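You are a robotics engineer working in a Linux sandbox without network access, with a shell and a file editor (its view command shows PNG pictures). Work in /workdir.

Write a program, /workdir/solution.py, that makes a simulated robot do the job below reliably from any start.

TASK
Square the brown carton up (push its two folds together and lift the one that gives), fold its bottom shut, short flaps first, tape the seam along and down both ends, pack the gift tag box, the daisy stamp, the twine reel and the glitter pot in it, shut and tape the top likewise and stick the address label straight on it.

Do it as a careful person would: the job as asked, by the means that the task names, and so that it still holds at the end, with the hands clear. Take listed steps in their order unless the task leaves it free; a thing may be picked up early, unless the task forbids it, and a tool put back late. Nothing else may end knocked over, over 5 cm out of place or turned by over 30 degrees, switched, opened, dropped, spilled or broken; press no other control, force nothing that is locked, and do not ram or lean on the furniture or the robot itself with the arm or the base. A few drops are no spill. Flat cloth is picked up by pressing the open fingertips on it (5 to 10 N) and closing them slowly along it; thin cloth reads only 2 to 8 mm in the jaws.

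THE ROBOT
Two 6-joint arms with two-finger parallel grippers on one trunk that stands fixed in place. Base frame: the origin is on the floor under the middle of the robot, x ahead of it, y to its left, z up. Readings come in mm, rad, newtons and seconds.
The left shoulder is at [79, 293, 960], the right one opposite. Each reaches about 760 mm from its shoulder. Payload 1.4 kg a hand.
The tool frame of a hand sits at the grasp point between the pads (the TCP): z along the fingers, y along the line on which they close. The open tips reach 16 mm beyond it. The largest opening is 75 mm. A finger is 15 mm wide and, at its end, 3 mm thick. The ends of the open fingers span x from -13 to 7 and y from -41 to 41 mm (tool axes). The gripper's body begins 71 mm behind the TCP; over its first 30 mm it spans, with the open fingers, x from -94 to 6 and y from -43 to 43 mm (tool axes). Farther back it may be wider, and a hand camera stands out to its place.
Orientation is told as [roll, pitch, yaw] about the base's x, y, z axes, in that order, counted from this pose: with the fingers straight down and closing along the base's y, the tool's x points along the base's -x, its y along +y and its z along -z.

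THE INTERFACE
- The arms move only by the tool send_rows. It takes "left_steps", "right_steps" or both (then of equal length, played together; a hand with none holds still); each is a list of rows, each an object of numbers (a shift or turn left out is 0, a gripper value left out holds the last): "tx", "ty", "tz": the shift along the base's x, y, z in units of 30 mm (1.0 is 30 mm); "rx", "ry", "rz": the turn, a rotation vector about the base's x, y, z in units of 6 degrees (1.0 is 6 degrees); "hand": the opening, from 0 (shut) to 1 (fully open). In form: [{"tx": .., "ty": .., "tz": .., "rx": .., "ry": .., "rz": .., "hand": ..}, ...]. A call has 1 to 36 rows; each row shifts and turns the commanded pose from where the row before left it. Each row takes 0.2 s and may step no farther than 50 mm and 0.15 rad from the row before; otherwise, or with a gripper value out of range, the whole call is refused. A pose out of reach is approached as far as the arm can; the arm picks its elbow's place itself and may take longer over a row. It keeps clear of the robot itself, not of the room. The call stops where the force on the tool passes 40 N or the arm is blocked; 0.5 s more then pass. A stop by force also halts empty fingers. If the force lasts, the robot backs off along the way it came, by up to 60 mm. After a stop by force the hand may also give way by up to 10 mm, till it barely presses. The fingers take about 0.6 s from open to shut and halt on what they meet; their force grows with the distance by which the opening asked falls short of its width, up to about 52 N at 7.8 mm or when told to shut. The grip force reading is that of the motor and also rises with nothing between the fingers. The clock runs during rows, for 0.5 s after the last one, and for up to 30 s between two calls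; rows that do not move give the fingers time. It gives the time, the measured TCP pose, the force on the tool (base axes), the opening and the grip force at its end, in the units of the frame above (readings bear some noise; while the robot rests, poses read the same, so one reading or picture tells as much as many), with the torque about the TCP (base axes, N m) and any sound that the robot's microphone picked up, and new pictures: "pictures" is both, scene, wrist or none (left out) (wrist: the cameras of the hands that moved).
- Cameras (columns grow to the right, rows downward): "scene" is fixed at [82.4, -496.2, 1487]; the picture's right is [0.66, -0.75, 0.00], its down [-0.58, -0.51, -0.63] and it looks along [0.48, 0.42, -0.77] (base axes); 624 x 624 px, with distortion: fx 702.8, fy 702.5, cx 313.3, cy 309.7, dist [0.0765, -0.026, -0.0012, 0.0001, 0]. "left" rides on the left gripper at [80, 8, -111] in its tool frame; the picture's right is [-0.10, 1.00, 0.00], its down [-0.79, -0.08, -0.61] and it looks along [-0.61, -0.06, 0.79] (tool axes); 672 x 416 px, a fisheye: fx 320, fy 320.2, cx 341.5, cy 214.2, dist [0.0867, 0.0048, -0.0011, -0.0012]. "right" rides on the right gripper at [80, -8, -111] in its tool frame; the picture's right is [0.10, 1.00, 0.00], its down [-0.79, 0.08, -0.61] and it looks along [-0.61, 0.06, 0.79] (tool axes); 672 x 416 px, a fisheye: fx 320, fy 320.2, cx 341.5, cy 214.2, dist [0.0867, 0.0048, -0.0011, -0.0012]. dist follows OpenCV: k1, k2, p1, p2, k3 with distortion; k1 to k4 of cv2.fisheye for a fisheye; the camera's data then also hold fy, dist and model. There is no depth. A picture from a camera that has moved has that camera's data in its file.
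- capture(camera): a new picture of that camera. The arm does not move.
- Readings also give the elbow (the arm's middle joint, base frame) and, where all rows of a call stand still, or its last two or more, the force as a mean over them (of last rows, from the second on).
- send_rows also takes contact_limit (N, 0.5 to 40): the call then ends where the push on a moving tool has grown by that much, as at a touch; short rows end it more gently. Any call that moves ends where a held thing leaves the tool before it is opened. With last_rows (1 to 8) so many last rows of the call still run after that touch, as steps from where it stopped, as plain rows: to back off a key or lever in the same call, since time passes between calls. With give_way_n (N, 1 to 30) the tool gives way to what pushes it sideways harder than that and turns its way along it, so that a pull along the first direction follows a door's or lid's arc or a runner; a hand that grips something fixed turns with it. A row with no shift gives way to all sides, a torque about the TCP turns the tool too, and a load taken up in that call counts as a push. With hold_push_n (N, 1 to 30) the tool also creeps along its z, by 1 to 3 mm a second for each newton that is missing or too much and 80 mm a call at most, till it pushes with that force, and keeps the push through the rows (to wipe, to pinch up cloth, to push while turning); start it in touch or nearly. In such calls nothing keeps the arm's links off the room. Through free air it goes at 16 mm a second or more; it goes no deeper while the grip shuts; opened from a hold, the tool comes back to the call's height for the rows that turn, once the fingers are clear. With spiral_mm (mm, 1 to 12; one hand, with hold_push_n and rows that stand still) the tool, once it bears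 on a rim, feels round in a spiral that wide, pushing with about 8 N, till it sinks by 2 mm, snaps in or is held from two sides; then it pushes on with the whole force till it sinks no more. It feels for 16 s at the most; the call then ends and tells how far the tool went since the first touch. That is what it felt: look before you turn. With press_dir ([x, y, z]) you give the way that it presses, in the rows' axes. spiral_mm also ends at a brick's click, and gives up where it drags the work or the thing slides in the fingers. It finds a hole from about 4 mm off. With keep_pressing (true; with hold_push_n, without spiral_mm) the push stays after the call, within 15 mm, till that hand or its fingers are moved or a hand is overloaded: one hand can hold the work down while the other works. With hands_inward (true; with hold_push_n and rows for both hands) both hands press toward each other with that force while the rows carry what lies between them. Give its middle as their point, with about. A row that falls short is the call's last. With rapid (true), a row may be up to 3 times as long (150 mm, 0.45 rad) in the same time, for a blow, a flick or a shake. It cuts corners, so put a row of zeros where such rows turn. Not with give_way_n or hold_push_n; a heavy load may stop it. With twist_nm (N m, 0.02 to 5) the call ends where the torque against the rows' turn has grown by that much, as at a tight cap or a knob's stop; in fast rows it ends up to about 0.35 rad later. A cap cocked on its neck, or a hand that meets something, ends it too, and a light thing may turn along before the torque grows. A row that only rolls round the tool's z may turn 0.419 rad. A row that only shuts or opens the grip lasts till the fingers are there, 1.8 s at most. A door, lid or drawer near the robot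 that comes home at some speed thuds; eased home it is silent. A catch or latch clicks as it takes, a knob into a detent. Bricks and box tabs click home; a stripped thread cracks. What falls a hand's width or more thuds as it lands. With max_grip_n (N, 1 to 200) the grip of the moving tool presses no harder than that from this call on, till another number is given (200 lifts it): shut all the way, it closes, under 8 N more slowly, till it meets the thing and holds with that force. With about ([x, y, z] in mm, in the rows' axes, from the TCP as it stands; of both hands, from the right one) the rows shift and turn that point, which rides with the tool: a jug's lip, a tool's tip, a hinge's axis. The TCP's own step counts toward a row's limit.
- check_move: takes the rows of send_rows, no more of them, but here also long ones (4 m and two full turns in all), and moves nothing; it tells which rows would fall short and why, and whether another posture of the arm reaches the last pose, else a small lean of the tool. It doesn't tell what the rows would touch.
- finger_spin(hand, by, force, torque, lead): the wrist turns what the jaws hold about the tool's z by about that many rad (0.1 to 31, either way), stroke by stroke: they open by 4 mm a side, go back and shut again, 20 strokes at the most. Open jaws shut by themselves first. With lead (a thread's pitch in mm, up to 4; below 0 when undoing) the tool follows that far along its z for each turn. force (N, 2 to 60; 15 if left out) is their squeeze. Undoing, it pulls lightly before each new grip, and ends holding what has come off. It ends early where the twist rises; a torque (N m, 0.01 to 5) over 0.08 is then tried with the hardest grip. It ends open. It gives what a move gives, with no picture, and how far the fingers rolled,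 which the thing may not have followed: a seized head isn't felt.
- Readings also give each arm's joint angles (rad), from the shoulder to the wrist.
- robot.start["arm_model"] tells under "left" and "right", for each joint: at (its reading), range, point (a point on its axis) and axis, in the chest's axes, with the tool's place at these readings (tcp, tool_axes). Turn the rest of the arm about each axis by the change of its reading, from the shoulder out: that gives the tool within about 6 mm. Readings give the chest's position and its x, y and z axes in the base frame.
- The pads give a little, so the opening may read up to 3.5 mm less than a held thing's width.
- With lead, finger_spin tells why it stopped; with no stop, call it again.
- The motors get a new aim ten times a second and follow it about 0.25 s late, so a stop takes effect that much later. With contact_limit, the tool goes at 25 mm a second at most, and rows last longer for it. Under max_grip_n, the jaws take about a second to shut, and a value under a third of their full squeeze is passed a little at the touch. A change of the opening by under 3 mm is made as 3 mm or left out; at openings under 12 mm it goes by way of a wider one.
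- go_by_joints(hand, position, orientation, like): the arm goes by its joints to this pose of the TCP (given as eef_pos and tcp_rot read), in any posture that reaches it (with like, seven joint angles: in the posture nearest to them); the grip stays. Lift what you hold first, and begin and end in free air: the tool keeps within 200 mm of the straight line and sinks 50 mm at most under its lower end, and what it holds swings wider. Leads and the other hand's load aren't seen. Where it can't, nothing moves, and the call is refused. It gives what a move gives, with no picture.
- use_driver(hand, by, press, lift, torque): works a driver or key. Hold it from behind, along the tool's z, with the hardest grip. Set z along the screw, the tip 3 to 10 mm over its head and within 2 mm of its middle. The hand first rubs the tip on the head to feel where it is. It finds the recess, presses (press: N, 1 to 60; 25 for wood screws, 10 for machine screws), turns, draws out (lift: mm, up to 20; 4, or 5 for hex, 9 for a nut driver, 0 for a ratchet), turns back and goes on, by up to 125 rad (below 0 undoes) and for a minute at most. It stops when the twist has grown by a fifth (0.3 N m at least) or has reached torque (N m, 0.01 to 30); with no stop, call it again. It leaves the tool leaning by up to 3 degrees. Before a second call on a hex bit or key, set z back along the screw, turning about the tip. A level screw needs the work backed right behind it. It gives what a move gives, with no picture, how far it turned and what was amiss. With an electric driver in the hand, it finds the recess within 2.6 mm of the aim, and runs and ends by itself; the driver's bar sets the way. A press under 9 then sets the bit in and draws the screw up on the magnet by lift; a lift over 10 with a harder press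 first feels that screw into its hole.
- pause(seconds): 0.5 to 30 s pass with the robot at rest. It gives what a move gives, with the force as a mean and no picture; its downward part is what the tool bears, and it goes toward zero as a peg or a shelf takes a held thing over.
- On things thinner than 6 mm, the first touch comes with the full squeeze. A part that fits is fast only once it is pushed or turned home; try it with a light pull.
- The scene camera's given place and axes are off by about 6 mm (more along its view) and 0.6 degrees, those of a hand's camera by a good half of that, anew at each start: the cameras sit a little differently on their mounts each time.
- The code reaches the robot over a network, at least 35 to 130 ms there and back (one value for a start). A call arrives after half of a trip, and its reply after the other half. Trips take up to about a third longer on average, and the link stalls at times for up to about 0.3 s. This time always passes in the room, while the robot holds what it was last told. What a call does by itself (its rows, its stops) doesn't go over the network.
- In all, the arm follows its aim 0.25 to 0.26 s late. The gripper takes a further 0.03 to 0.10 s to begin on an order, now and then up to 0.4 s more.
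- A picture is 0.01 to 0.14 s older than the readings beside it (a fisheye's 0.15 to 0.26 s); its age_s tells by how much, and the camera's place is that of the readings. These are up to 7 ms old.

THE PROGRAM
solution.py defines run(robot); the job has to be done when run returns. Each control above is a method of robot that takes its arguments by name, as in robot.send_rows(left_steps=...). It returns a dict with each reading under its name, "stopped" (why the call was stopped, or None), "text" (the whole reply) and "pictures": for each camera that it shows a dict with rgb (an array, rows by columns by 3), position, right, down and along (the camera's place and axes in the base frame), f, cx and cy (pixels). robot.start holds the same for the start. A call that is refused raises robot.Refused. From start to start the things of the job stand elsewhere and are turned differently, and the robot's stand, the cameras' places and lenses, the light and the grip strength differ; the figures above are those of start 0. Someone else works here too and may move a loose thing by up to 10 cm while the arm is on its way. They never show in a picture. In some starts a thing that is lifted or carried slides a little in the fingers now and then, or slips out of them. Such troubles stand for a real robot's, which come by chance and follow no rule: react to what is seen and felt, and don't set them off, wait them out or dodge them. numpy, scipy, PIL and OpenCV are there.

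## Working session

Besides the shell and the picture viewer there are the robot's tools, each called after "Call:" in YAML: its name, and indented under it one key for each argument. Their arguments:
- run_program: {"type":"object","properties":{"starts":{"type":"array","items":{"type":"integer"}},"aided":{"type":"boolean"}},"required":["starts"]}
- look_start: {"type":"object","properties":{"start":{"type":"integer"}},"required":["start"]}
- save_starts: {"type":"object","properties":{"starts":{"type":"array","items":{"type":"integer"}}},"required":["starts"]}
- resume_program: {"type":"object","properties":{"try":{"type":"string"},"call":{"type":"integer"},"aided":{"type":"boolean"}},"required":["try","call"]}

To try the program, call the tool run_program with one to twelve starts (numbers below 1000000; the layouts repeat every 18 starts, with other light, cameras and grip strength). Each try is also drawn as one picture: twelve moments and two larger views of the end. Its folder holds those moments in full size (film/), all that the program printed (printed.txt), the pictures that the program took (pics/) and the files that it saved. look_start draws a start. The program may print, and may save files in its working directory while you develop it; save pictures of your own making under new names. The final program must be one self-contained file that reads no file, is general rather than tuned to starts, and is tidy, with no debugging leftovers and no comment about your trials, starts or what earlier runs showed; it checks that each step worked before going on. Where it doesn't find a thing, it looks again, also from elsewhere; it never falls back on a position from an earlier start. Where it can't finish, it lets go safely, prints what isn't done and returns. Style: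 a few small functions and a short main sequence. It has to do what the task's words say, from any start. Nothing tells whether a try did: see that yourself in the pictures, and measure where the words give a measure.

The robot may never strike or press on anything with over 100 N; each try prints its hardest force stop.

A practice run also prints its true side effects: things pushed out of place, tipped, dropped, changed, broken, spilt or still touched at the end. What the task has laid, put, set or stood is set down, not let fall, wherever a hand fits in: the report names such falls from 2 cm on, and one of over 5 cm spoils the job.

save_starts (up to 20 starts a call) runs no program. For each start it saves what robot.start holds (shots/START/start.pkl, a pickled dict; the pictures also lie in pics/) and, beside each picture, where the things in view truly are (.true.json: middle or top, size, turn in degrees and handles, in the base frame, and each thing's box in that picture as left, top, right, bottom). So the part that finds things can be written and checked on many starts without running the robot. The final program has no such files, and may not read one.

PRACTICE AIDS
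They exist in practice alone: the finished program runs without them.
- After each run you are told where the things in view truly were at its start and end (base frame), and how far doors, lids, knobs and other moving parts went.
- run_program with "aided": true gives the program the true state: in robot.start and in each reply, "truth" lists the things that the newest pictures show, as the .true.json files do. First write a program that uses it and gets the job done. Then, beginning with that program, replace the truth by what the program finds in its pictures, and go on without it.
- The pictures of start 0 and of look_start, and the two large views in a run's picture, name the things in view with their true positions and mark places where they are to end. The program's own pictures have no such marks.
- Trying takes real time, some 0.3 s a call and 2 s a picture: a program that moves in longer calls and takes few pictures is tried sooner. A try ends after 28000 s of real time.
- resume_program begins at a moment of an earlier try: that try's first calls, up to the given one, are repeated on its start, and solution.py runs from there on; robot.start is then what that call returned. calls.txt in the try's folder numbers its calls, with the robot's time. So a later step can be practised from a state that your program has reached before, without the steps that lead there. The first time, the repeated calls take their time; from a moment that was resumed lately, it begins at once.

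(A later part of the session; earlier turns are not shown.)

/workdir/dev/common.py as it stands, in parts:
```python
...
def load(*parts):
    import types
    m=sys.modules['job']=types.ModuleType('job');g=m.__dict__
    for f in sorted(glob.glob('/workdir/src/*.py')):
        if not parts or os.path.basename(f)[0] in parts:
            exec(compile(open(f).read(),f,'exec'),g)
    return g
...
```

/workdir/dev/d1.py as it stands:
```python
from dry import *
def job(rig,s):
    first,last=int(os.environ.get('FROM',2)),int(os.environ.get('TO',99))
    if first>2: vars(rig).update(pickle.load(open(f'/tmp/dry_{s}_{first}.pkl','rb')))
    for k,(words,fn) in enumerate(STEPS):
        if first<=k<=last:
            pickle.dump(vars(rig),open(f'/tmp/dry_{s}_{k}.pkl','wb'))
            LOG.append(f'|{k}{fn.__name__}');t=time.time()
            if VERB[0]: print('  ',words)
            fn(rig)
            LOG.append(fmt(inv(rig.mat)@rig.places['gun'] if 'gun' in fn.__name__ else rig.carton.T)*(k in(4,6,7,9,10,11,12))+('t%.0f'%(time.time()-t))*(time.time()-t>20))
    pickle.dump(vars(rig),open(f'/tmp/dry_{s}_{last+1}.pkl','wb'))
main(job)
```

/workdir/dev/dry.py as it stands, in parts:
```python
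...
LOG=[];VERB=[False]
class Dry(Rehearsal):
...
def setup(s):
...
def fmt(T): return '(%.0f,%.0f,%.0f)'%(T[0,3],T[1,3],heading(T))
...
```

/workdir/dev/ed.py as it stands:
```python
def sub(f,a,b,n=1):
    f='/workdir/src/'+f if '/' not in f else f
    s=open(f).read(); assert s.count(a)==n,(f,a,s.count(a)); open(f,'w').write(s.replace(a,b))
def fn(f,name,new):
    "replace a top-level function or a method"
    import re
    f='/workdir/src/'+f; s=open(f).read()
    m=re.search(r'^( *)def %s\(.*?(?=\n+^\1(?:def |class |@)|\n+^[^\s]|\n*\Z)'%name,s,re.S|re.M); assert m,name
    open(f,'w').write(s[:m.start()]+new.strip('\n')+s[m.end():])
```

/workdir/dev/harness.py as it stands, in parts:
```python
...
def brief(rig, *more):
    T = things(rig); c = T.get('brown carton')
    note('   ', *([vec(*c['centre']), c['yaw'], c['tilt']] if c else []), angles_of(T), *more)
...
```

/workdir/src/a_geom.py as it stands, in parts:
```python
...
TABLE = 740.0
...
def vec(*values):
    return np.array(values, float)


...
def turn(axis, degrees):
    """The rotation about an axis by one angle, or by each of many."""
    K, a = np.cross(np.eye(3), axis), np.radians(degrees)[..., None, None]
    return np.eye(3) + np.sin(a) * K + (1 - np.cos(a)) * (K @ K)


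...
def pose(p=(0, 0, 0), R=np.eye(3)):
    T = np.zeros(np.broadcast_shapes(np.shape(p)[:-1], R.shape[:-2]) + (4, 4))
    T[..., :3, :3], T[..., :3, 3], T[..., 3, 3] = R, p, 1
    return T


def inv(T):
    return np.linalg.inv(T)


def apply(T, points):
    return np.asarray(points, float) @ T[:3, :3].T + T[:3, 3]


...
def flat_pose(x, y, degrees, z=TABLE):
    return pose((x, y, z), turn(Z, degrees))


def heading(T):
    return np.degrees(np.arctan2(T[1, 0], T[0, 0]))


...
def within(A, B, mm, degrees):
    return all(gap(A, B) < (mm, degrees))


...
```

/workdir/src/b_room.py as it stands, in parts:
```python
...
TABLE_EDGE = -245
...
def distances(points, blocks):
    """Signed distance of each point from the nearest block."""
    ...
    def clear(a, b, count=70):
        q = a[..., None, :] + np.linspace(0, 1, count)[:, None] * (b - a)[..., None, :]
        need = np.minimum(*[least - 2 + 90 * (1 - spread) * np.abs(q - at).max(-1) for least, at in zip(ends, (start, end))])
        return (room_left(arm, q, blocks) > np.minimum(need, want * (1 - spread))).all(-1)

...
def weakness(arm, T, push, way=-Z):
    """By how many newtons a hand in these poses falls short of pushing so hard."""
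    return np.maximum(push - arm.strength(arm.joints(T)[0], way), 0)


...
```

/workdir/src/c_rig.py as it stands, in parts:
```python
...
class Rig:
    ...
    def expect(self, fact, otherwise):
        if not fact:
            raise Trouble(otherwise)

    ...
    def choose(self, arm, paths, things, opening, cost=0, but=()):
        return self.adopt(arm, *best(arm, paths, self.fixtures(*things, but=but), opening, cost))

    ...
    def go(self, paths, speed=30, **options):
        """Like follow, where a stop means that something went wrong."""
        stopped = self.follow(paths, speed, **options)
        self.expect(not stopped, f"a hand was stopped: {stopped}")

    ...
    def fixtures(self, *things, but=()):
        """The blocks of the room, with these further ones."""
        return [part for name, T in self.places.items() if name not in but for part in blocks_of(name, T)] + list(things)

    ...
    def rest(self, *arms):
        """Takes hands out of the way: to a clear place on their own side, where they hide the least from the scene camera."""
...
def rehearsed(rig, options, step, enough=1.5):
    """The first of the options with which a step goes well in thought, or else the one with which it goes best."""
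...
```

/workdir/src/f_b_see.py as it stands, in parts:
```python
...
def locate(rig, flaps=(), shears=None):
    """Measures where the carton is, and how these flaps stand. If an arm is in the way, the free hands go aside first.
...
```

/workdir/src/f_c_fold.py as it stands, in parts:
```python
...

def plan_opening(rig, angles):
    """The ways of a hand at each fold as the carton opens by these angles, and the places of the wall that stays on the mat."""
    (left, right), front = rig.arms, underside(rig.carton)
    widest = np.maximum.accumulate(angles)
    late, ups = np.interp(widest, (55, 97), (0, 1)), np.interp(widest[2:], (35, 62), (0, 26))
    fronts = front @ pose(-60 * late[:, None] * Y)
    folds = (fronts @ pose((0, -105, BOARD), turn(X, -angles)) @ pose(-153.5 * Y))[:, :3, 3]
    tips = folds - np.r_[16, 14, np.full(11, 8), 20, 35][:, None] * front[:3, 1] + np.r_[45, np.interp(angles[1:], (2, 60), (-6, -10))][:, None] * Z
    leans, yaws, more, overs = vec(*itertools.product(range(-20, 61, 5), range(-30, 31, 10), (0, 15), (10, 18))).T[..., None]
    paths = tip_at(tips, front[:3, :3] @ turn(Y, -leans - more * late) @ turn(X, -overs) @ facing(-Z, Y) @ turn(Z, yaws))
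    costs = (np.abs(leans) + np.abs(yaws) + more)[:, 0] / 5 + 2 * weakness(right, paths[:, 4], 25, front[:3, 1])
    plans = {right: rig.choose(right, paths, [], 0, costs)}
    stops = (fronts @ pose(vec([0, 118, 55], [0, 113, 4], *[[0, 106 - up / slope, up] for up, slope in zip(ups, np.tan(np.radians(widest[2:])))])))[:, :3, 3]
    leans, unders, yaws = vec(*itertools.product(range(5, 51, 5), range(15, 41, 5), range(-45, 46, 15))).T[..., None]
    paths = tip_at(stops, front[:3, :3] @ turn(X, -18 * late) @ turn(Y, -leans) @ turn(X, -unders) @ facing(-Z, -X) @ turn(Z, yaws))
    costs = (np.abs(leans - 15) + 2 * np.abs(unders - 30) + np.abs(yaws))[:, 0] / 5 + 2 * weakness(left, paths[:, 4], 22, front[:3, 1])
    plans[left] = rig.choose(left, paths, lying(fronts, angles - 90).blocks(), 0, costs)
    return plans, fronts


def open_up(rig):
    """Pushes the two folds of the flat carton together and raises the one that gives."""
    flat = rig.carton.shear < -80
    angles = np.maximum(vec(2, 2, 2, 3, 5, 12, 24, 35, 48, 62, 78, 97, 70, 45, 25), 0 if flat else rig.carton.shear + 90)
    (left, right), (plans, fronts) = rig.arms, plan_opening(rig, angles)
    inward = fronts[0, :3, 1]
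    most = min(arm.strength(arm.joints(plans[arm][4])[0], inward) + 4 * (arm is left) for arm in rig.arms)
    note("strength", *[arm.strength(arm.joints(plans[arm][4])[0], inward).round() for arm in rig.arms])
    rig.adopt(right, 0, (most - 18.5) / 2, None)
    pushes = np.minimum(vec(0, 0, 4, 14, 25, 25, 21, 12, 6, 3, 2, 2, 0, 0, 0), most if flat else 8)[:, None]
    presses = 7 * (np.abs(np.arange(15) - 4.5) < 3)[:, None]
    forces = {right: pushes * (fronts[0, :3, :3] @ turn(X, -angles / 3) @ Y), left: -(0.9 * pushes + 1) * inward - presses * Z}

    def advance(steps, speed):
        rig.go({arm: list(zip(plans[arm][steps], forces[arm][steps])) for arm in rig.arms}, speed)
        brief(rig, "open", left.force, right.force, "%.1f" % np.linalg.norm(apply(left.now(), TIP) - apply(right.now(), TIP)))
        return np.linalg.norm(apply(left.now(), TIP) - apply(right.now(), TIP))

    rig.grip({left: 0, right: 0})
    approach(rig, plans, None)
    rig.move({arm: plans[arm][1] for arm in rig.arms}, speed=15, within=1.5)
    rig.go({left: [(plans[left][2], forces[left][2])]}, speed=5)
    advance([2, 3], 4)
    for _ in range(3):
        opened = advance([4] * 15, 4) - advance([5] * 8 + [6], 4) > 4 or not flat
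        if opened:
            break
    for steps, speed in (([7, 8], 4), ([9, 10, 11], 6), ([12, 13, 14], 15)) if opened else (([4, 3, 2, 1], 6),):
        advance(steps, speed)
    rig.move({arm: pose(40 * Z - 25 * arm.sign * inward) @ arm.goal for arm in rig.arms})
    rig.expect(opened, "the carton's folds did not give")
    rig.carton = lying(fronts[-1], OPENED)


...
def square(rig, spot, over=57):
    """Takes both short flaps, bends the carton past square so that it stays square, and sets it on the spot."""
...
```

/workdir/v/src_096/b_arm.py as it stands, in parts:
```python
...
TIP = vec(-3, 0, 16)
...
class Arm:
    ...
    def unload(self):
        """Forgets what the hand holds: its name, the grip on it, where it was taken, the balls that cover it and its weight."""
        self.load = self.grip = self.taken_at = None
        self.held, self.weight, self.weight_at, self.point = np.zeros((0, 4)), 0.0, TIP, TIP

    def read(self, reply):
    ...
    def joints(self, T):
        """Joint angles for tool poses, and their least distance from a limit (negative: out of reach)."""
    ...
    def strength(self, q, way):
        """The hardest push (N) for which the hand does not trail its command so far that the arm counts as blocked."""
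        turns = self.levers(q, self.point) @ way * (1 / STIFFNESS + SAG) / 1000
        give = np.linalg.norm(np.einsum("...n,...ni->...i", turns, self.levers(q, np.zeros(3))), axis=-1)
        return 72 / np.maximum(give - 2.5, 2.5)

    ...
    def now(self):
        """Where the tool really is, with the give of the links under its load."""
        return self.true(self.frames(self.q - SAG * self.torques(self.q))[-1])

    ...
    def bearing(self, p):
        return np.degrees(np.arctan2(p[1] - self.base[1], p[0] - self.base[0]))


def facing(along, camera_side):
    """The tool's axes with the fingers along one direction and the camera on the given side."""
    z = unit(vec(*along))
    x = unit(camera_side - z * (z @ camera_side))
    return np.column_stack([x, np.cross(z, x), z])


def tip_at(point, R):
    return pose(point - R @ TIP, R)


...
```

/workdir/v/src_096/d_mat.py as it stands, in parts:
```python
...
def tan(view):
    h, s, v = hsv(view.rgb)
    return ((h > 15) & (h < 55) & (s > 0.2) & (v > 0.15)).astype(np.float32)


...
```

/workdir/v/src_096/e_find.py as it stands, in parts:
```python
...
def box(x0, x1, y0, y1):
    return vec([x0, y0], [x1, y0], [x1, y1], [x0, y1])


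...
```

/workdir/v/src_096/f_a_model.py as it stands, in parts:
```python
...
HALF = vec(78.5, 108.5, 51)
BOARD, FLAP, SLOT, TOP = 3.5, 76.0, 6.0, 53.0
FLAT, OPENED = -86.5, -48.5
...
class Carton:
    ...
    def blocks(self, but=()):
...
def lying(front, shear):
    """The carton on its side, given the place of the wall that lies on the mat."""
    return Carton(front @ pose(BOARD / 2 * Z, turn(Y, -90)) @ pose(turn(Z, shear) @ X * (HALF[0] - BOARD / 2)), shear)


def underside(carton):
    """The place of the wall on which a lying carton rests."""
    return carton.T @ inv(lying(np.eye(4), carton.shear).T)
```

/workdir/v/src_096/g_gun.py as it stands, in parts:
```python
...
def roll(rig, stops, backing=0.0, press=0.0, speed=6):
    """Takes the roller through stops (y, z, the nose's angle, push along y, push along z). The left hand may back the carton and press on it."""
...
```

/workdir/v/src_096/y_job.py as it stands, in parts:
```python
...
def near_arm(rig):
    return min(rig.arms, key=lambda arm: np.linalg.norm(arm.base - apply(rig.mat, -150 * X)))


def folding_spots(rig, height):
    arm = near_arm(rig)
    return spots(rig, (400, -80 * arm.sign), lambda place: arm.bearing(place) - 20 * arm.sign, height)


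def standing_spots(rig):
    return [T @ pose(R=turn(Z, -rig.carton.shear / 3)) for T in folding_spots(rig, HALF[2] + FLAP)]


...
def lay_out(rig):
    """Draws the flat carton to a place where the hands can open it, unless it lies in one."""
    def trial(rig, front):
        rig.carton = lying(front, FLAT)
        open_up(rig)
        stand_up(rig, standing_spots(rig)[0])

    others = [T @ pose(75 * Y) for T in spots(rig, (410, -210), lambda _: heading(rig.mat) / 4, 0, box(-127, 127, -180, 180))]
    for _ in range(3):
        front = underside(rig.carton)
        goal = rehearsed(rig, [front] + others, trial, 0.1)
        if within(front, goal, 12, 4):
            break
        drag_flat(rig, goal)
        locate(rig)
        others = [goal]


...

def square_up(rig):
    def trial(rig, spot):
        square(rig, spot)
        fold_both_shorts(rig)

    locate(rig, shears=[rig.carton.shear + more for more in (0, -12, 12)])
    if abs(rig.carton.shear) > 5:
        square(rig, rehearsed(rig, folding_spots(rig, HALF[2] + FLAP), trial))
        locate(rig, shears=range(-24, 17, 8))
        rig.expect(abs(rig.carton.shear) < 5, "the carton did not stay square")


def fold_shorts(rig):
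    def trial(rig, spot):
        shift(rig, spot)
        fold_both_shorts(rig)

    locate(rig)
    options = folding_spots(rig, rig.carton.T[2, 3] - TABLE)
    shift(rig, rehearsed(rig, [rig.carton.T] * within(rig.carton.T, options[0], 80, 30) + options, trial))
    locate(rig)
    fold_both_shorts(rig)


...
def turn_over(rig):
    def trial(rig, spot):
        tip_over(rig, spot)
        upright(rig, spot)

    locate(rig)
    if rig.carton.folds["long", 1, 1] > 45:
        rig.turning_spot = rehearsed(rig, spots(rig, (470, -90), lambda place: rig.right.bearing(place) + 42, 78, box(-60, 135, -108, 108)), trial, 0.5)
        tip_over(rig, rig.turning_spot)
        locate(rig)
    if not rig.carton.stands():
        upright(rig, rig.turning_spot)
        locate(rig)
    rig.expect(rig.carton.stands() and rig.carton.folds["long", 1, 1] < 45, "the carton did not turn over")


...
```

View /workdir/v/a.png

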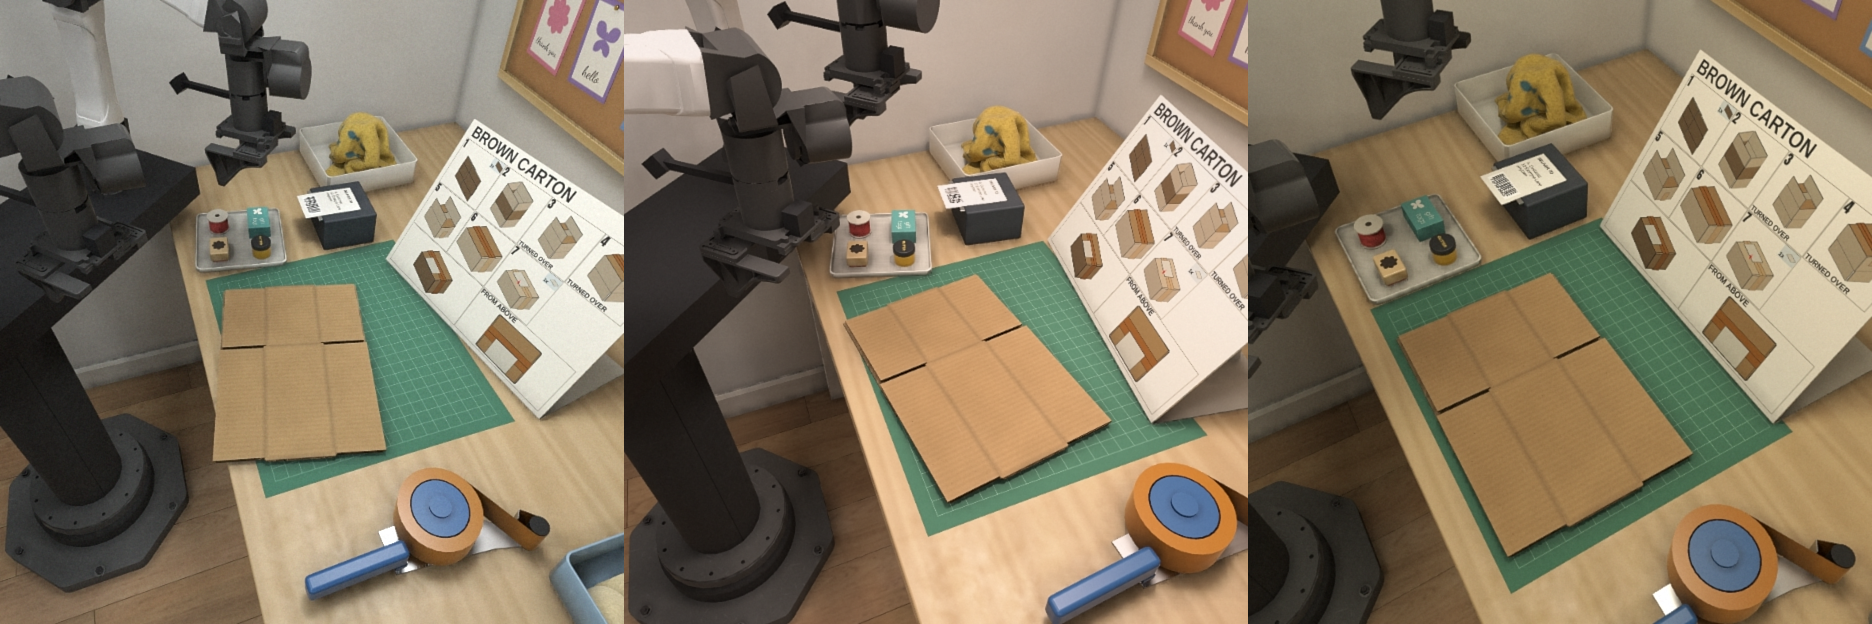

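```bash
cd /workdir/dev; cat > t2.py <<'E'
from dry import *
s=int(sys.argv[1])
rig0=setup(s);mat=rig0.mat
angles = vec(2, 2, 2, 3, 5, 12, 24, 35, 48, 62, 78, 97, 70, 45, 25)
for h in (-15,0,15,30,45):
  for mx in (-190,-150,-110):
    line=[]
    for my in (-60,0,60,120):
        rig=Dry(rig0,-999);rig.top=True;LOG.clear()
        front=flat_pose(*apply(mat,(mx,my,0))[:2],h);rig.carton=lying(front,FLAT)
        plans,fronts=plan_opening(rig,angles)
        st=[arm.strength(arm.joints(plans[arm][4])[0],front[:3,1]) for arm in rig.arms]
        line.append('%s %s S%d/%d'%(fmt(front),' '.join(LOG),*st))
    print(h,mx,' | '.join(line),flush=True)
E
(OMP_NUM_THREADS=1 python3 t2.py 5 > /tmp/a5 &  OMP_NUM_THREADS=1 python3 t2.py 13 > /tmp/a13; wait); cat /tmp/a5; echo; cat /tmp/a13
```

```text
-15 -190 (496,60,-15) r2 l4 S21/17 | (454,102,-15) r3 l2 S21/15 | (411,145,-15) r-1! l2 S22/16 | (369,187,-15) r-55! l3 S22/13
-15 -150 (524,88,-15) r4 l2 S17/16 | (482,130,-15) r2 l4 S21/15 | (440,173,-15) r-53! l4 S23/15 | (397,216,-15) r-59! l3 S21/11
-15 -110 (553,116,-15) r4 l1 S16/13 | (510,159,-15) r-1! l2 S18/12 | (468,201,-15) r-58! l3 S20/13 | (426,244,-15) r-66! l2 S19/12
0 -190 (496,60,0) r5 l2 S24/18 | (454,102,0) r7 l2 S28/19 | (411,145,0) r7 l2 S28/18 | (369,187,0) r4 l2 S28/17
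0 -150 (524,88,0) r5 l2 S22/16 | (482,130,0) r6 l2 S25/16 | (440,173,0) r7 l2 S26/16 | (397,216,0) r3 l2 S25/15
0 -110 (553,116,0) r4 l4 S22/14 | (510,159,0) r5 l2 S22/15 | (468,201,0) r5 l2 S23/14 | (426,244,0) r3 l-4! S22/13
15 -190 (496,60,15) r8 l2 S23/15 | (454,102,15) r6 l2 S28/17 | (411,145,15) r7 l2 S28/18 | (369,187,15) r4 l2 S28/18
15 -150 (524,88,15) r7 l2 S23/14 | (482,130,15) r5 l2 S28/15 | (440,173,15) r6 l2 S28/16 | (397,216,15) r4 l1 S28/15
15 -110 (553,116,15) r5 l2 S22/12 | (510,159,15) r4 l2 S27/13 | (468,201,15) r5 l2 S28/14 | (426,244,15) r3 l-4! S28/14
30 -190 (496,60,30) r7 l4 S22/12 | (454,102,30) r7 l3 S23/13 | (411,145,30) r7 l2 S27/14 | (369,187,30) r6 l0 S28/15
30 -150 (524,88,30) r5 l4 S23/11 | (482,130,30) r5 l2 S21/12 | (440,173,30) r6 l2 S28/13 | (397,216,30) r5 l-1! S28/14
30 -110 (553,116,30) r4 l3 S21/10 | (510,159,30) r5 l2 S23/11 | (468,201,30) r5 l2 S28/12 | (426,244,30) r5 l-3! S28/12
45 -190 (496,60,45) r5 l4 S14/10 | (454,102,45) r4 l4 S17/11 | (411,145,45) r6 l3 S22/11 | (369,187,45) r6 l-1! S22/12
45 -150 (524,88,45) r0 l4 S16/10 | (482,130,45) r4 l4 S20/10 | (440,173,45) r4 l3 S21/10 | (397,216,45) r5 l0 S24/11
45 -110 (553,116,45) r-11! l4 S18/9 | (510,159,45) r3 l4 S21/9 | (468,201,45) r3 l3 S23/10 | (426,244,45) r4 l-3! S23/10

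-15 -190 (454,25,-15) r4 l2 S22/20 | (411,67,-15) r5 l2 S25/20 | (369,109,-15) r4 l2 S27/16 | (326,151,-15) r-1! l2 S24/15
-15 -150 (482,53,-15) r3 l4 S22/17 | (440,95,-15) r5 l2 S22/15 | (397,137,-15) r0 l2 S23/18 | (354,180,-15) r-54! l2 S21/22
-15 -110 (510,81,-15) r5 l3 S20/16 | (468,124,-15) r3 l4 S22/14 | (425,166,-15) r-52! l3 S22/13 | (382,208,-15) r-58! l3 S22/15
0 -190 (454,25,0) r6 l2 S27/22 | (411,67,0) r6 l2 S28/22 | (369,109,0) r5 l2 S28/20 | (326,151,0) r6 l2 S28/17
0 -150 (482,53,0) r6 l2 S25/19 | (440,95,0) r3 l2 S28/19 | (397,137,0) r3 l2 S28/18 | (354,180,0) r5 l2 S28/15
0 -110 (510,81,0) r5 l2 S23/17 | (468,124,0) r6 l2 S26/17 | (425,166,0) r5 l2 S28/17 | (382,208,0) r4 l-0! S28/15
15 -190 (454,25,15) r8 l3 S25/17 | (411,67,15) r7 l2 S27/20 | (369,109,15) r8 l2 S28/21 | (326,151,15) r5 l-2! S28/21
15 -150 (482,53,15) r8 l2 S23/16 | (440,95,15) r6 l2 S28/18 | (397,137,15) r6 l2 S28/19 | (354,180,15) r4 l-0! S28/18
15 -110 (510,81,15) r5 l2 S24/14 | (468,124,15) r4 l2 S28/16 | (425,166,15) r4 l2 S28/16 | (382,208,15) r3 l-1! S28/16
30 -190 (454,25,30) r7 l4 S20/13 | (411,67,30) r7 l4 S22/15 | (369,109,30) r6 l2 S28/17 | (326,151,30) r6 l-3! S28/18
30 -150 (482,53,30) r5 l4 S22/13 | (440,95,30) r6 l3 S22/14 | (397,137,30) r5 l2 S26/15 | (354,180,30) r5 l-2! S28/16
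30 -110 (510,81,30) r6 l4 S23/11 | (468,124,30) r5 l3 S26/13 | (425,166,30) r6 l2 S28/14 | (382,208,30) r4 l-6! S28/14
45 -190 (454,25,45) r5 l4 S12/11 | (411,67,45) r6 l3 S15/12 | (369,109,45) r5 l-0! S13/13 | (326,151,45) r6 l-10! S13/14
45 -150 (482,53,45) r5 l4 S14/10 | (440,95,45) r4 l4 S17/11 | (397,137,45) r5 l1 S17/12 | (354,180,45) r6 l-2! S19/13
45 -110 (510,81,45) r4 l4 S16/10 | (468,124,45) r4 l4 S22/10 | (425,166,45) r5 l3 S21/11 | (382,208,45) r6 l-2! S19/12
```

```bash
cd /workdir; cat > /tmp/e.py <<'E'
import sys; sys.path.insert(0,'/workdir/dev')
from ed import *
fn('f_c_fold.py','plan_opening','''
def plan_opening(rig, angles):
    """The ways of a hand at each fold as the carton opens by these angles, and the places of the wall that stays on the mat."""
    (left, right), front = rig.arms, underside(rig.carton)
    widest = np.maximum.accumulate(angles)
    late, ups = np.interp(widest, (55, 97), (0, 1)), np.interp(widest[3:], (35, 62), (0, 26))
    fronts = front @ pose(-60 * late[:, None] * Y)
    folds = (fronts @ pose((0, -105, BOARD), turn(X, -angles)) @ pose(-153.5 * Y))[:, :3, 3]
    # Where the fold juts out over the table's edge, the fingers push it with their roots: so the wrist gives less.
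    deep = 50 * (apply(inv(rig.mat), folds[0])[0] < TABLE_EDGE - 20)
    right.point = TIP - deep * Z
    tips = folds - np.r_[16, 14, np.full(11, 8), 20, 35][:, None] * front[:3, 1] + np.r_[45, np.interp(angles[1:], (2, 60), (-6, -10))][:, None] * Z
    leans, yaws, more, overs = vec(*itertools.product(range(-20, 61, 5), range(-30, 31, 10), (0, 15), (10, 18))).T[..., None]
    paths = tip_at(tips, front[:3, :3] @ turn(Y, -leans - more * late) @ turn(X, -overs) @ facing(-Z, Y) @ turn(Z, yaws)) @ pose(deep * (1 - late)[:, None] * Z)
    costs = (np.abs(leans) + np.abs(yaws) + more)[:, 0] / 5 + 2 * weakness(right, paths[:, 4], 25, front[:3, 1])
    plans = {right: rig.choose(right, paths, [], 0, costs)}
    stops = vec([0, 118, 55], [0, 113, 4], [0, 106, 3], *[[0, 106 - up / slope, up] for up, slope in zip(ups, np.tan(np.radians(widest[3:])))])
    leans, unders, yaws = vec(*itertools.product(range(5, 51, 5), range(15, 41, 5), range(-45, 46, 15))).T[..., None]
    paths = tip_at((fronts @ pose(stops))[:, :3, 3], front[:3, :3] @ turn(X, -18 * late) @ turn(Y, -leans) @ turn(X, -unders) @ facing(-Z, -X) @ turn(Z, yaws))
    costs = (np.abs(leans - 15) + 2 * np.abs(unders - 30) + np.abs(yaws))[:, 0] / 5 + 2 * weakness(left, paths[:, 4], 22, front[:3, 1])
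    plans[left] = rig.choose(left, paths, lying(fronts, angles - 90).blocks(), 0, costs)
    return plans, fronts
''')
sub('f_c_fold.py','''    presses = 7 * (np.abs(np.arange(15) - 4.5) < 3)[:, None]
''','''    presses = np.r_[0, 0, 0, 4, 7, 7, 7, 7, np.zeros(7)][:, None]
''')
sub('f_c_fold.py','''    rig.go({left: [(plans[left][2], forces[left][2])]}, speed=5)
    advance([2, 3], 4)
    for _ in range(3):
''','''    advance([2, 2, 2, 3], 4)
    for _ in range(6):
''')
sub('f_c_fold.py','''        brief(rig, "open", left.force, right.force, "%.1f" % np.linalg.norm(apply(left.now(), TIP) - apply(right.now(), TIP)))
        return np.linalg.norm(apply(left.now(), TIP) - apply(right.now(), TIP))''','''        brief(rig, "open", left.force, right.force, "%.1f" % np.linalg.norm(apply(left.now(), TIP) - apply(right.now(), right.point)))
        return np.linalg.norm(apply(left.now(), TIP) - apply(right.now(), right.point))''')
sub('f_c_fold.py','''    rig.expect(opened, "the carton's folds did not give")''','''    right.unload()
    rig.expect(opened, "the carton's folds did not give")''')
fn('y_job.py','spots','''
def spots(rig, ideal, heading_at, height, outline=box(-78, 78, -108, 108), footing=box(-66, 66, -66, 66), count=14):
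    """Free places for the carton with its footing on the table, unlike each other, those nearest to an ideal place and heading first."""
    places = apply(rig.mat, [(x, y, 0) for x in range(-190, 101, 10) for y in range(-150, 201, 10)])
    turns = vec(0, -12, 12, -24, 24)
    poses = pose(places[:, None], turn(Z, vec(*map(heading_at, places))[:, None] + turns)).reshape(-1, 4, 4)
    rim = np.concatenate([np.linspace(a, b, 6, endpoint=False) for a, b in zip(outline, np.roll(outline, 1, 0))])
    rim, feet = (points @ np.swapaxes(poses[:, :3, :2], 1, 2) + poses[:, None, :3, 3] + 15 * Z for points in (rim, footing))
    free = (apply(inv(rig.mat), feet)[..., 0].min(1) > TABLE_EDGE + 15) & (distances(rim, rig.fixtures(but=["table"])).min(1) > 25)
    costs = (np.linalg.norm(places[:, :2] - ideal, axis=1)[:, None] / 40 + np.abs(turns) / 12).ravel()
    chosen = []
    for T in poses[free][np.argsort(costs[free])]:
        if len(chosen) < count and not any(within(T, other, 35, 10) for other in chosen):
            chosen.append(T)
    return [pose(height * Z) @ T for T in chosen]
''')
sub('y_job.py','heading(rig.mat) / 4, 0, box(-127, 127, -180, 180))]','heading(rig.mat) / 3, 0, box(-127, 127, -180, 180), vec([-30, -35], [-60, 180]))]')
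sub('y_job.py','78, box(-60, 135, -108, 108)), trial','78, box(-60, 135, -108, 108), box(-50, 50, -66, 66)), trial')
E
python3 /tmp/e.py; cd dev; time FROM=2 TO=3 OMP_NUM_THREADS=1 python3 d1.py 5,13,14,4
```

```text
13 |2erect <2:1.0> l3 <0:1.0> r5 l2 S25/20 r1  |3stand <0:6.9> l7  cpu10
5 |2erect <4:0.4> l6 <0:0.4> r3 l2 S29/19 r0  |3stand <0:6.0> l6  cpu12
14 |2erect <4:0.1> l-0! <0:0.1> r6 l2 S22/19 r0  |3stand <0:3.9> l4  cpu12
4 |2erect <1:2.4> r7 <0:2.4> r6 l4 S22/23 r2  |3stand <0:2.8> r3  cpu21
real	0m32.089s
user	0m55.292s
sys	0m0.666s
```

```bash
cd /workdir/dev; time FROM=4 TO=15 OMP_NUM_THREADS=1 python3 d1.py 5,13,14,4
```

```text
5 |4square_up TROUBLE there is no place where the hands can do the work cpu6
13 |4square_up TROUBLE there is no place where the hands can do the work cpu6
14 |4square_up TROUBLE there is no place where the hands can do the work cpu6
4 |4square_up <4:0.6> l2 r6 (457,-130,15) |5fold_shorts <10:0.6> r9 r1 r9 l2 r2 l11 r5  |6ready_gun r8 (-112,-345,30) |7fold_longs <0:3.6> l11 l7 l5 l6 r7 (467,-120,51) |8tape_end r4 l6 r10 l6 r11 r11 l4 r10 r9 r9 r10  |9turn_over <0:1.6> r3 l4 l2 (457,-150,63) |10pack_goods <3:1.0> r10 r4 l2 l4 r2 r3 l5 l5 r6 r1 l2 l8 r6 r1 l2 l8 r6 (436,-219,0)t24 |11fold_shorts <0:2.9> r10 r10 l3 l11 r4 (447,-130,4) |12fold_longs <0:1.8> l11 r4 l3 l6 r7 (467,-120,51) |13tape_end r4 l6 r9 l7 r11 r9 l6 r8 r2 r7 r8  |14stick_label l8 l5 r8 r7  |15return_gun r8  cpu86
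real	1m32.939s
user	1m43.532s
sys	0m0.556s
```

```bash
cd /workdir/dev; cat > t2.py <<'E'
from dry import *
s=int(sys.argv[1])
rig0=setup(s);vars(rig0).update(pickle.load(open(f'/tmp/dry_{s}_4.pkl','rb')));mat=rig0.mat
print(fmt(rig0.carton.T),rig0.carton.shear,[fmt(T) for T in folding_spots(rig0,127)])
def tr(f,rig):
    LOG.clear()
    try: f(rig)
    except Trouble as e: LOG.append('T')
    return ' '.join(LOG)
for h in (-15,0,15,30,45,60):
  for mx in (-175,):
    for my in (-120,-50,20,90):
        rig=Dry(rig0,-999);rig.top=True
        spot=flat_pose(*apply(mat,(mx,my,0))[:2],h,TABLE+127);rig.carton.T=spot@pose(R=turn(Z,16));rig.rest(*rig.arms)
        a=tr(lambda r:square(r,spot),rig)
        rig.carton.T,rig.carton.shear=spot,0
        print(fmt(spot),a,'|',tr(fold_both_shorts,rig),flush=True)
E
(OMP_NUM_THREADS=1 python3 t2.py 5 > /tmp/a5 &  OMP_NUM_THREADS=1 python3 t2.py 13 > /tmp/a13; wait); cat /tmp/a5; echo; cat /tmp/a13
```

```text
(482,159,18) -48.5 ['(482,159,1)', '(454,187,4)', '(510,130,-1)', '(538,102,-2)', '(489,194,6)', '(517,166,4)', '(482,159,13)', '(482,159,-11)', '(440,187,15)', '(546,137,1)', '(454,187,-8)', '(510,130,11)', '(510,130,-13)', '(567,74,-4)']
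(549,28,-15) l3 r-69! | l-12! l7 r1 l-0! r11 l3
(499,77,-15) l6 r-75! | l-0! l9 r3 l1 r11 l3
(450,127,-15) l4 r-78! | l1 l9 r3 l1 r11 l3
(401,177,-15) l4 r-87! | l2 l9 r3 l2 r11 l3
(549,28,0) l5 r1 | l-20! l8 r3 l-13! r10 l3
(499,77,0) l5 r-1! | l-8! l9 r3 l-0! r10 l3
(450,127,0) l5 r-61! | l1 l9 r3 l-0! r11 l3
(401,177,0) l5 r-76! | l1 l9 r3 l1 r11 l3
(549,28,15) l5 r4 | r-8! l8 r1 r-20! r-0! l3
(499,77,15) l6 r4 | r-13! l9 r1 l-13! r6 l3
(450,127,15) l5 r3 | l-0! l9 r1 l-8! r10 l3
(401,177,15) l6 r-53! | l1 l9 r1 l-0! r10 l3
(549,28,30) l5 r4 | r-8! l7 r-4! r-12! r-83! l-16!
(499,77,30) l5 r4 | r-2! l8 r2 r-12! r-74! l3
(450,127,30) l4 r4 | r-8! l8 r3 r-14! r-53! l3
(401,177,30) l5 r4 | l-0! l8 r3 l-13! r6 l3
(549,28,45) l-0! r2 | r-14! l3 r-15! r-8! r-12! l-14!
(499,77,45) l4 r4 | r-12! l5 r-8! r-8! r-70! l-21!
(450,127,45) l3 r4 | r-8! l6 r-5! r-8! r-77! l-15!
(401,177,45) l4 r4 | r-8! l7 r-1! r-14! r-75! l3
(549,28,60) l-76! r-71! | r-20! l-76! r-16! r-13! r4 l-11!
(499,77,60) l-53! r-1! | r-14! l-54! r-52! r-8! r2 l-6!
(450,127,60) l0 r3 | r-14! l0 r-11! r-8! r-3! l-20!
(401,177,60) l2 r4 | r-12! l2 r-53! r-8! r-68! l-25! NOWAYl!

(439,123,11) -48.5 ['(439,123,-5)', '(468,95,-7)', '(411,152,-3)', '(432,116,-18)', '(475,131,-2)', '(446,159,-0)', '(496,67,-8)', '(439,123,7)', '(461,88,-20)', '(404,145,-16)', '(503,102,-4)', '(468,95,5)', '(411,152,9)', '(482,166,2)']
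(507,-7,-15) l5 r1 | l-12! l8 r3 l-1! r11 l3
(457,42,-15) l4 r-61! | l-0! l9 r3 l-0! r11 l3
(408,92,-15) l5 r-74! | l1 l9 r3 l1 r12 l3
(358,141,-15) l5 r-76! | l2 l9 r3 l3 r12 l3
(507,-7,0) l4 r4 | r-12! l9 r3 l-13! r10 l4
(457,42,0) l5 r4 | l-8! l9 r3 l-8! r10 l3
(408,92,0) l6 r2 | l1 l9 r3 l-0! r11 l3
(358,141,0) l6 r-66! | l1 l9 r3 l-0! r11 l3
(507,-7,15) l4 r5 | r-0! l8 r3 r-8! r3 l3
(457,42,15) l3 r6 | r-8! l8 r3 r-12! r7 l3
(408,92,15) l5 r5 | l-0! l9 r3 l-13! r9 l3
(358,141,15) l6 r4 | l1 l9 r3 l-8! r10 l3
(507,-7,30) l3 r6 | r-0! l6 r3 r-0! r-76! l3
(457,42,30) l5 r7 | r-0! l7 r3 r-0! r-62! l3
(408,92,30) l4 r7 | r-0! l7 r3 r-8! r3 l3
(358,141,30) l4 r5 | l-0! l7 r3 r-12! r7 l3
(507,-7,45) l-55! r4 | r-8! l-17! r-7! r-0! r2 l-26!
(457,42,45) l1 r5 | r-0! l3 r1 r-0! r-53! l-27!
(408,92,45) l3 r7 | r-0! l4 r1 r-0! r-70! l-26!
(358,141,45) l3 r7 | r-0! l4 r3 r-8! r-64! l3
(507,-7,60) l-75! r-1! | r-14! l-60! r2 r-8! r7 l-4!
(457,42,60) l-55! r4 | r-8! l-11! r2 r-0! r4 l-5!
(408,92,60) l0 r5 | r-0! l0 r3 r-0! r2 l-21!
(358,141,60) l0 r5 | r-0! l0 r3 r-0! r-55! l-25! NOWAYl!
```

```bash
cd /workdir; cat > /tmp/e.py <<'E'
import sys; sys.path.insert(0,'/workdir/dev')
from ed import *
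sub('y_job.py','footing=box(-66, 66, -66, 66)','footing=vec([-70, 0], [0, -102], [0, 102])')
sub('y_job.py',', box(-60, 135, -108, 108), box(-50, 50, -66, 66)), trial',', box(-60, 135, -108, 108), vec([-55, 0], [0, -102], [0, 102])), trial')
fn('y_job.py','standing_spots','''
def squaring_spots(rig):
    return spots(rig, (400, -80), lambda place: np.mean([arm.bearing(place) for arm in rig.arms]) + 20, HALF[2] + FLAP)


def standing_spots(rig):
    return [T @ pose(R=turn(Z, -rig.carton.shear / 3)) for T in squaring_spots(rig)]
''')
fn('y_job.py','square_up','''
def square_up(rig):
    locate(rig, shears=[rig.carton.shear + more for more in (0, -12, 12)])
    if abs(rig.carton.shear) > 5:
        square(rig, rehearsed(rig, squaring_spots(rig), square))
        locate(rig, shears=range(-24, 17, 8))
        rig.expect(abs(rig.carton.shear) < 5, "the carton did not stay square")
''')
fn('y_job.py','folding_spots','')
sub('y_job.py','''    options = folding_spots(rig, rig.carton.T[2, 3] - TABLE)
''','''    arm = near_arm(rig)
    options = spots(rig, (400, -80 * arm.sign), lambda place: arm.bearing(place) - 20 * arm.sign, rig.carton.T[2, 3] - TABLE)
''')
E
python3 /tmp/e.py; python3 - <<'E'
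import re
f='/workdir/src/y_job.py';s=open(f).read();open(f,'w').write(re.sub(r'\n{4,}','\n\n\n',s))
E
cd dev; time FROM=3 TO=15 OMP_NUM_THREADS=1 python3 d1.py 5,13,14,4
```

```text
5 |3stand <0:4.0> l4  |4square_up <0:3.8> l4 r4 (538,60,25) |5fold_shorts <11:0.6> l8 l1 l9 r2 l1 r11 l3 t25 |6ready_gun TROUBLE there is no place from which the tape gun can be taken cpu30
13 |3stand <0:4.9> l5  |4square_up <0:4.9> l5 r5 (503,18,22) |5fold_shorts <11:1.5> l8 l2 l9 r3 l2 r12 l3 t23 |6ready_gun r-70! (-212,-199,45) |7fold_longs TROUBLE there is no place where the hands can do the work cpu31
14 |3stand <0:2.1> l2  |4square_up <0:3.6> l5 r4 (543,58,25) |5fold_shorts <10:0.6> l8 l1 l9 r2 l1 r11 l3 t21 |6ready_gun TROUBLE there is no place from which the tape gun can be taken cpu26
4 |3stand <0:3.5> r4  |4square_up <0:4.6> l5 r6 (437,-130,8) |5fold_shorts <14:0.6> r9 r1 r9 l3 r1 l12 r3 t21 |6ready_gun r8 (-112,-345,30) |7fold_longs <0:3.6> l12 l7 l4 l6 r7 (457,-120,51) |8tape_end r4 l5 r10 l6 r11 r10 l5 r10 r9 r9 r10  |9turn_over <0:1.3> r3 l4 l1 (467,-160,61) |10pack_goods <6:1.0> r10 r4 l2 l4 r2 r3 l5 l5 r6 r1 l2 l8 r6 r1 l2 l8 r6 (436,-219,0)t28 |11fold_shorts <0:2.9> r10 r10 l3 l11 r4 (437,-130,4) |12fold_longs <1:1.7> l11 l5 l4 l5 r7 (477,-150,47) |13tape_end r4 l6 r9 l6 r11 r9 l5 r8 r2 r7 r7  |14stick_label l9 l5 r8 r7  |15return_gun r8  cpu94
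real	2m5.779s
user	2m59.803s
sys	0m0.476s
```

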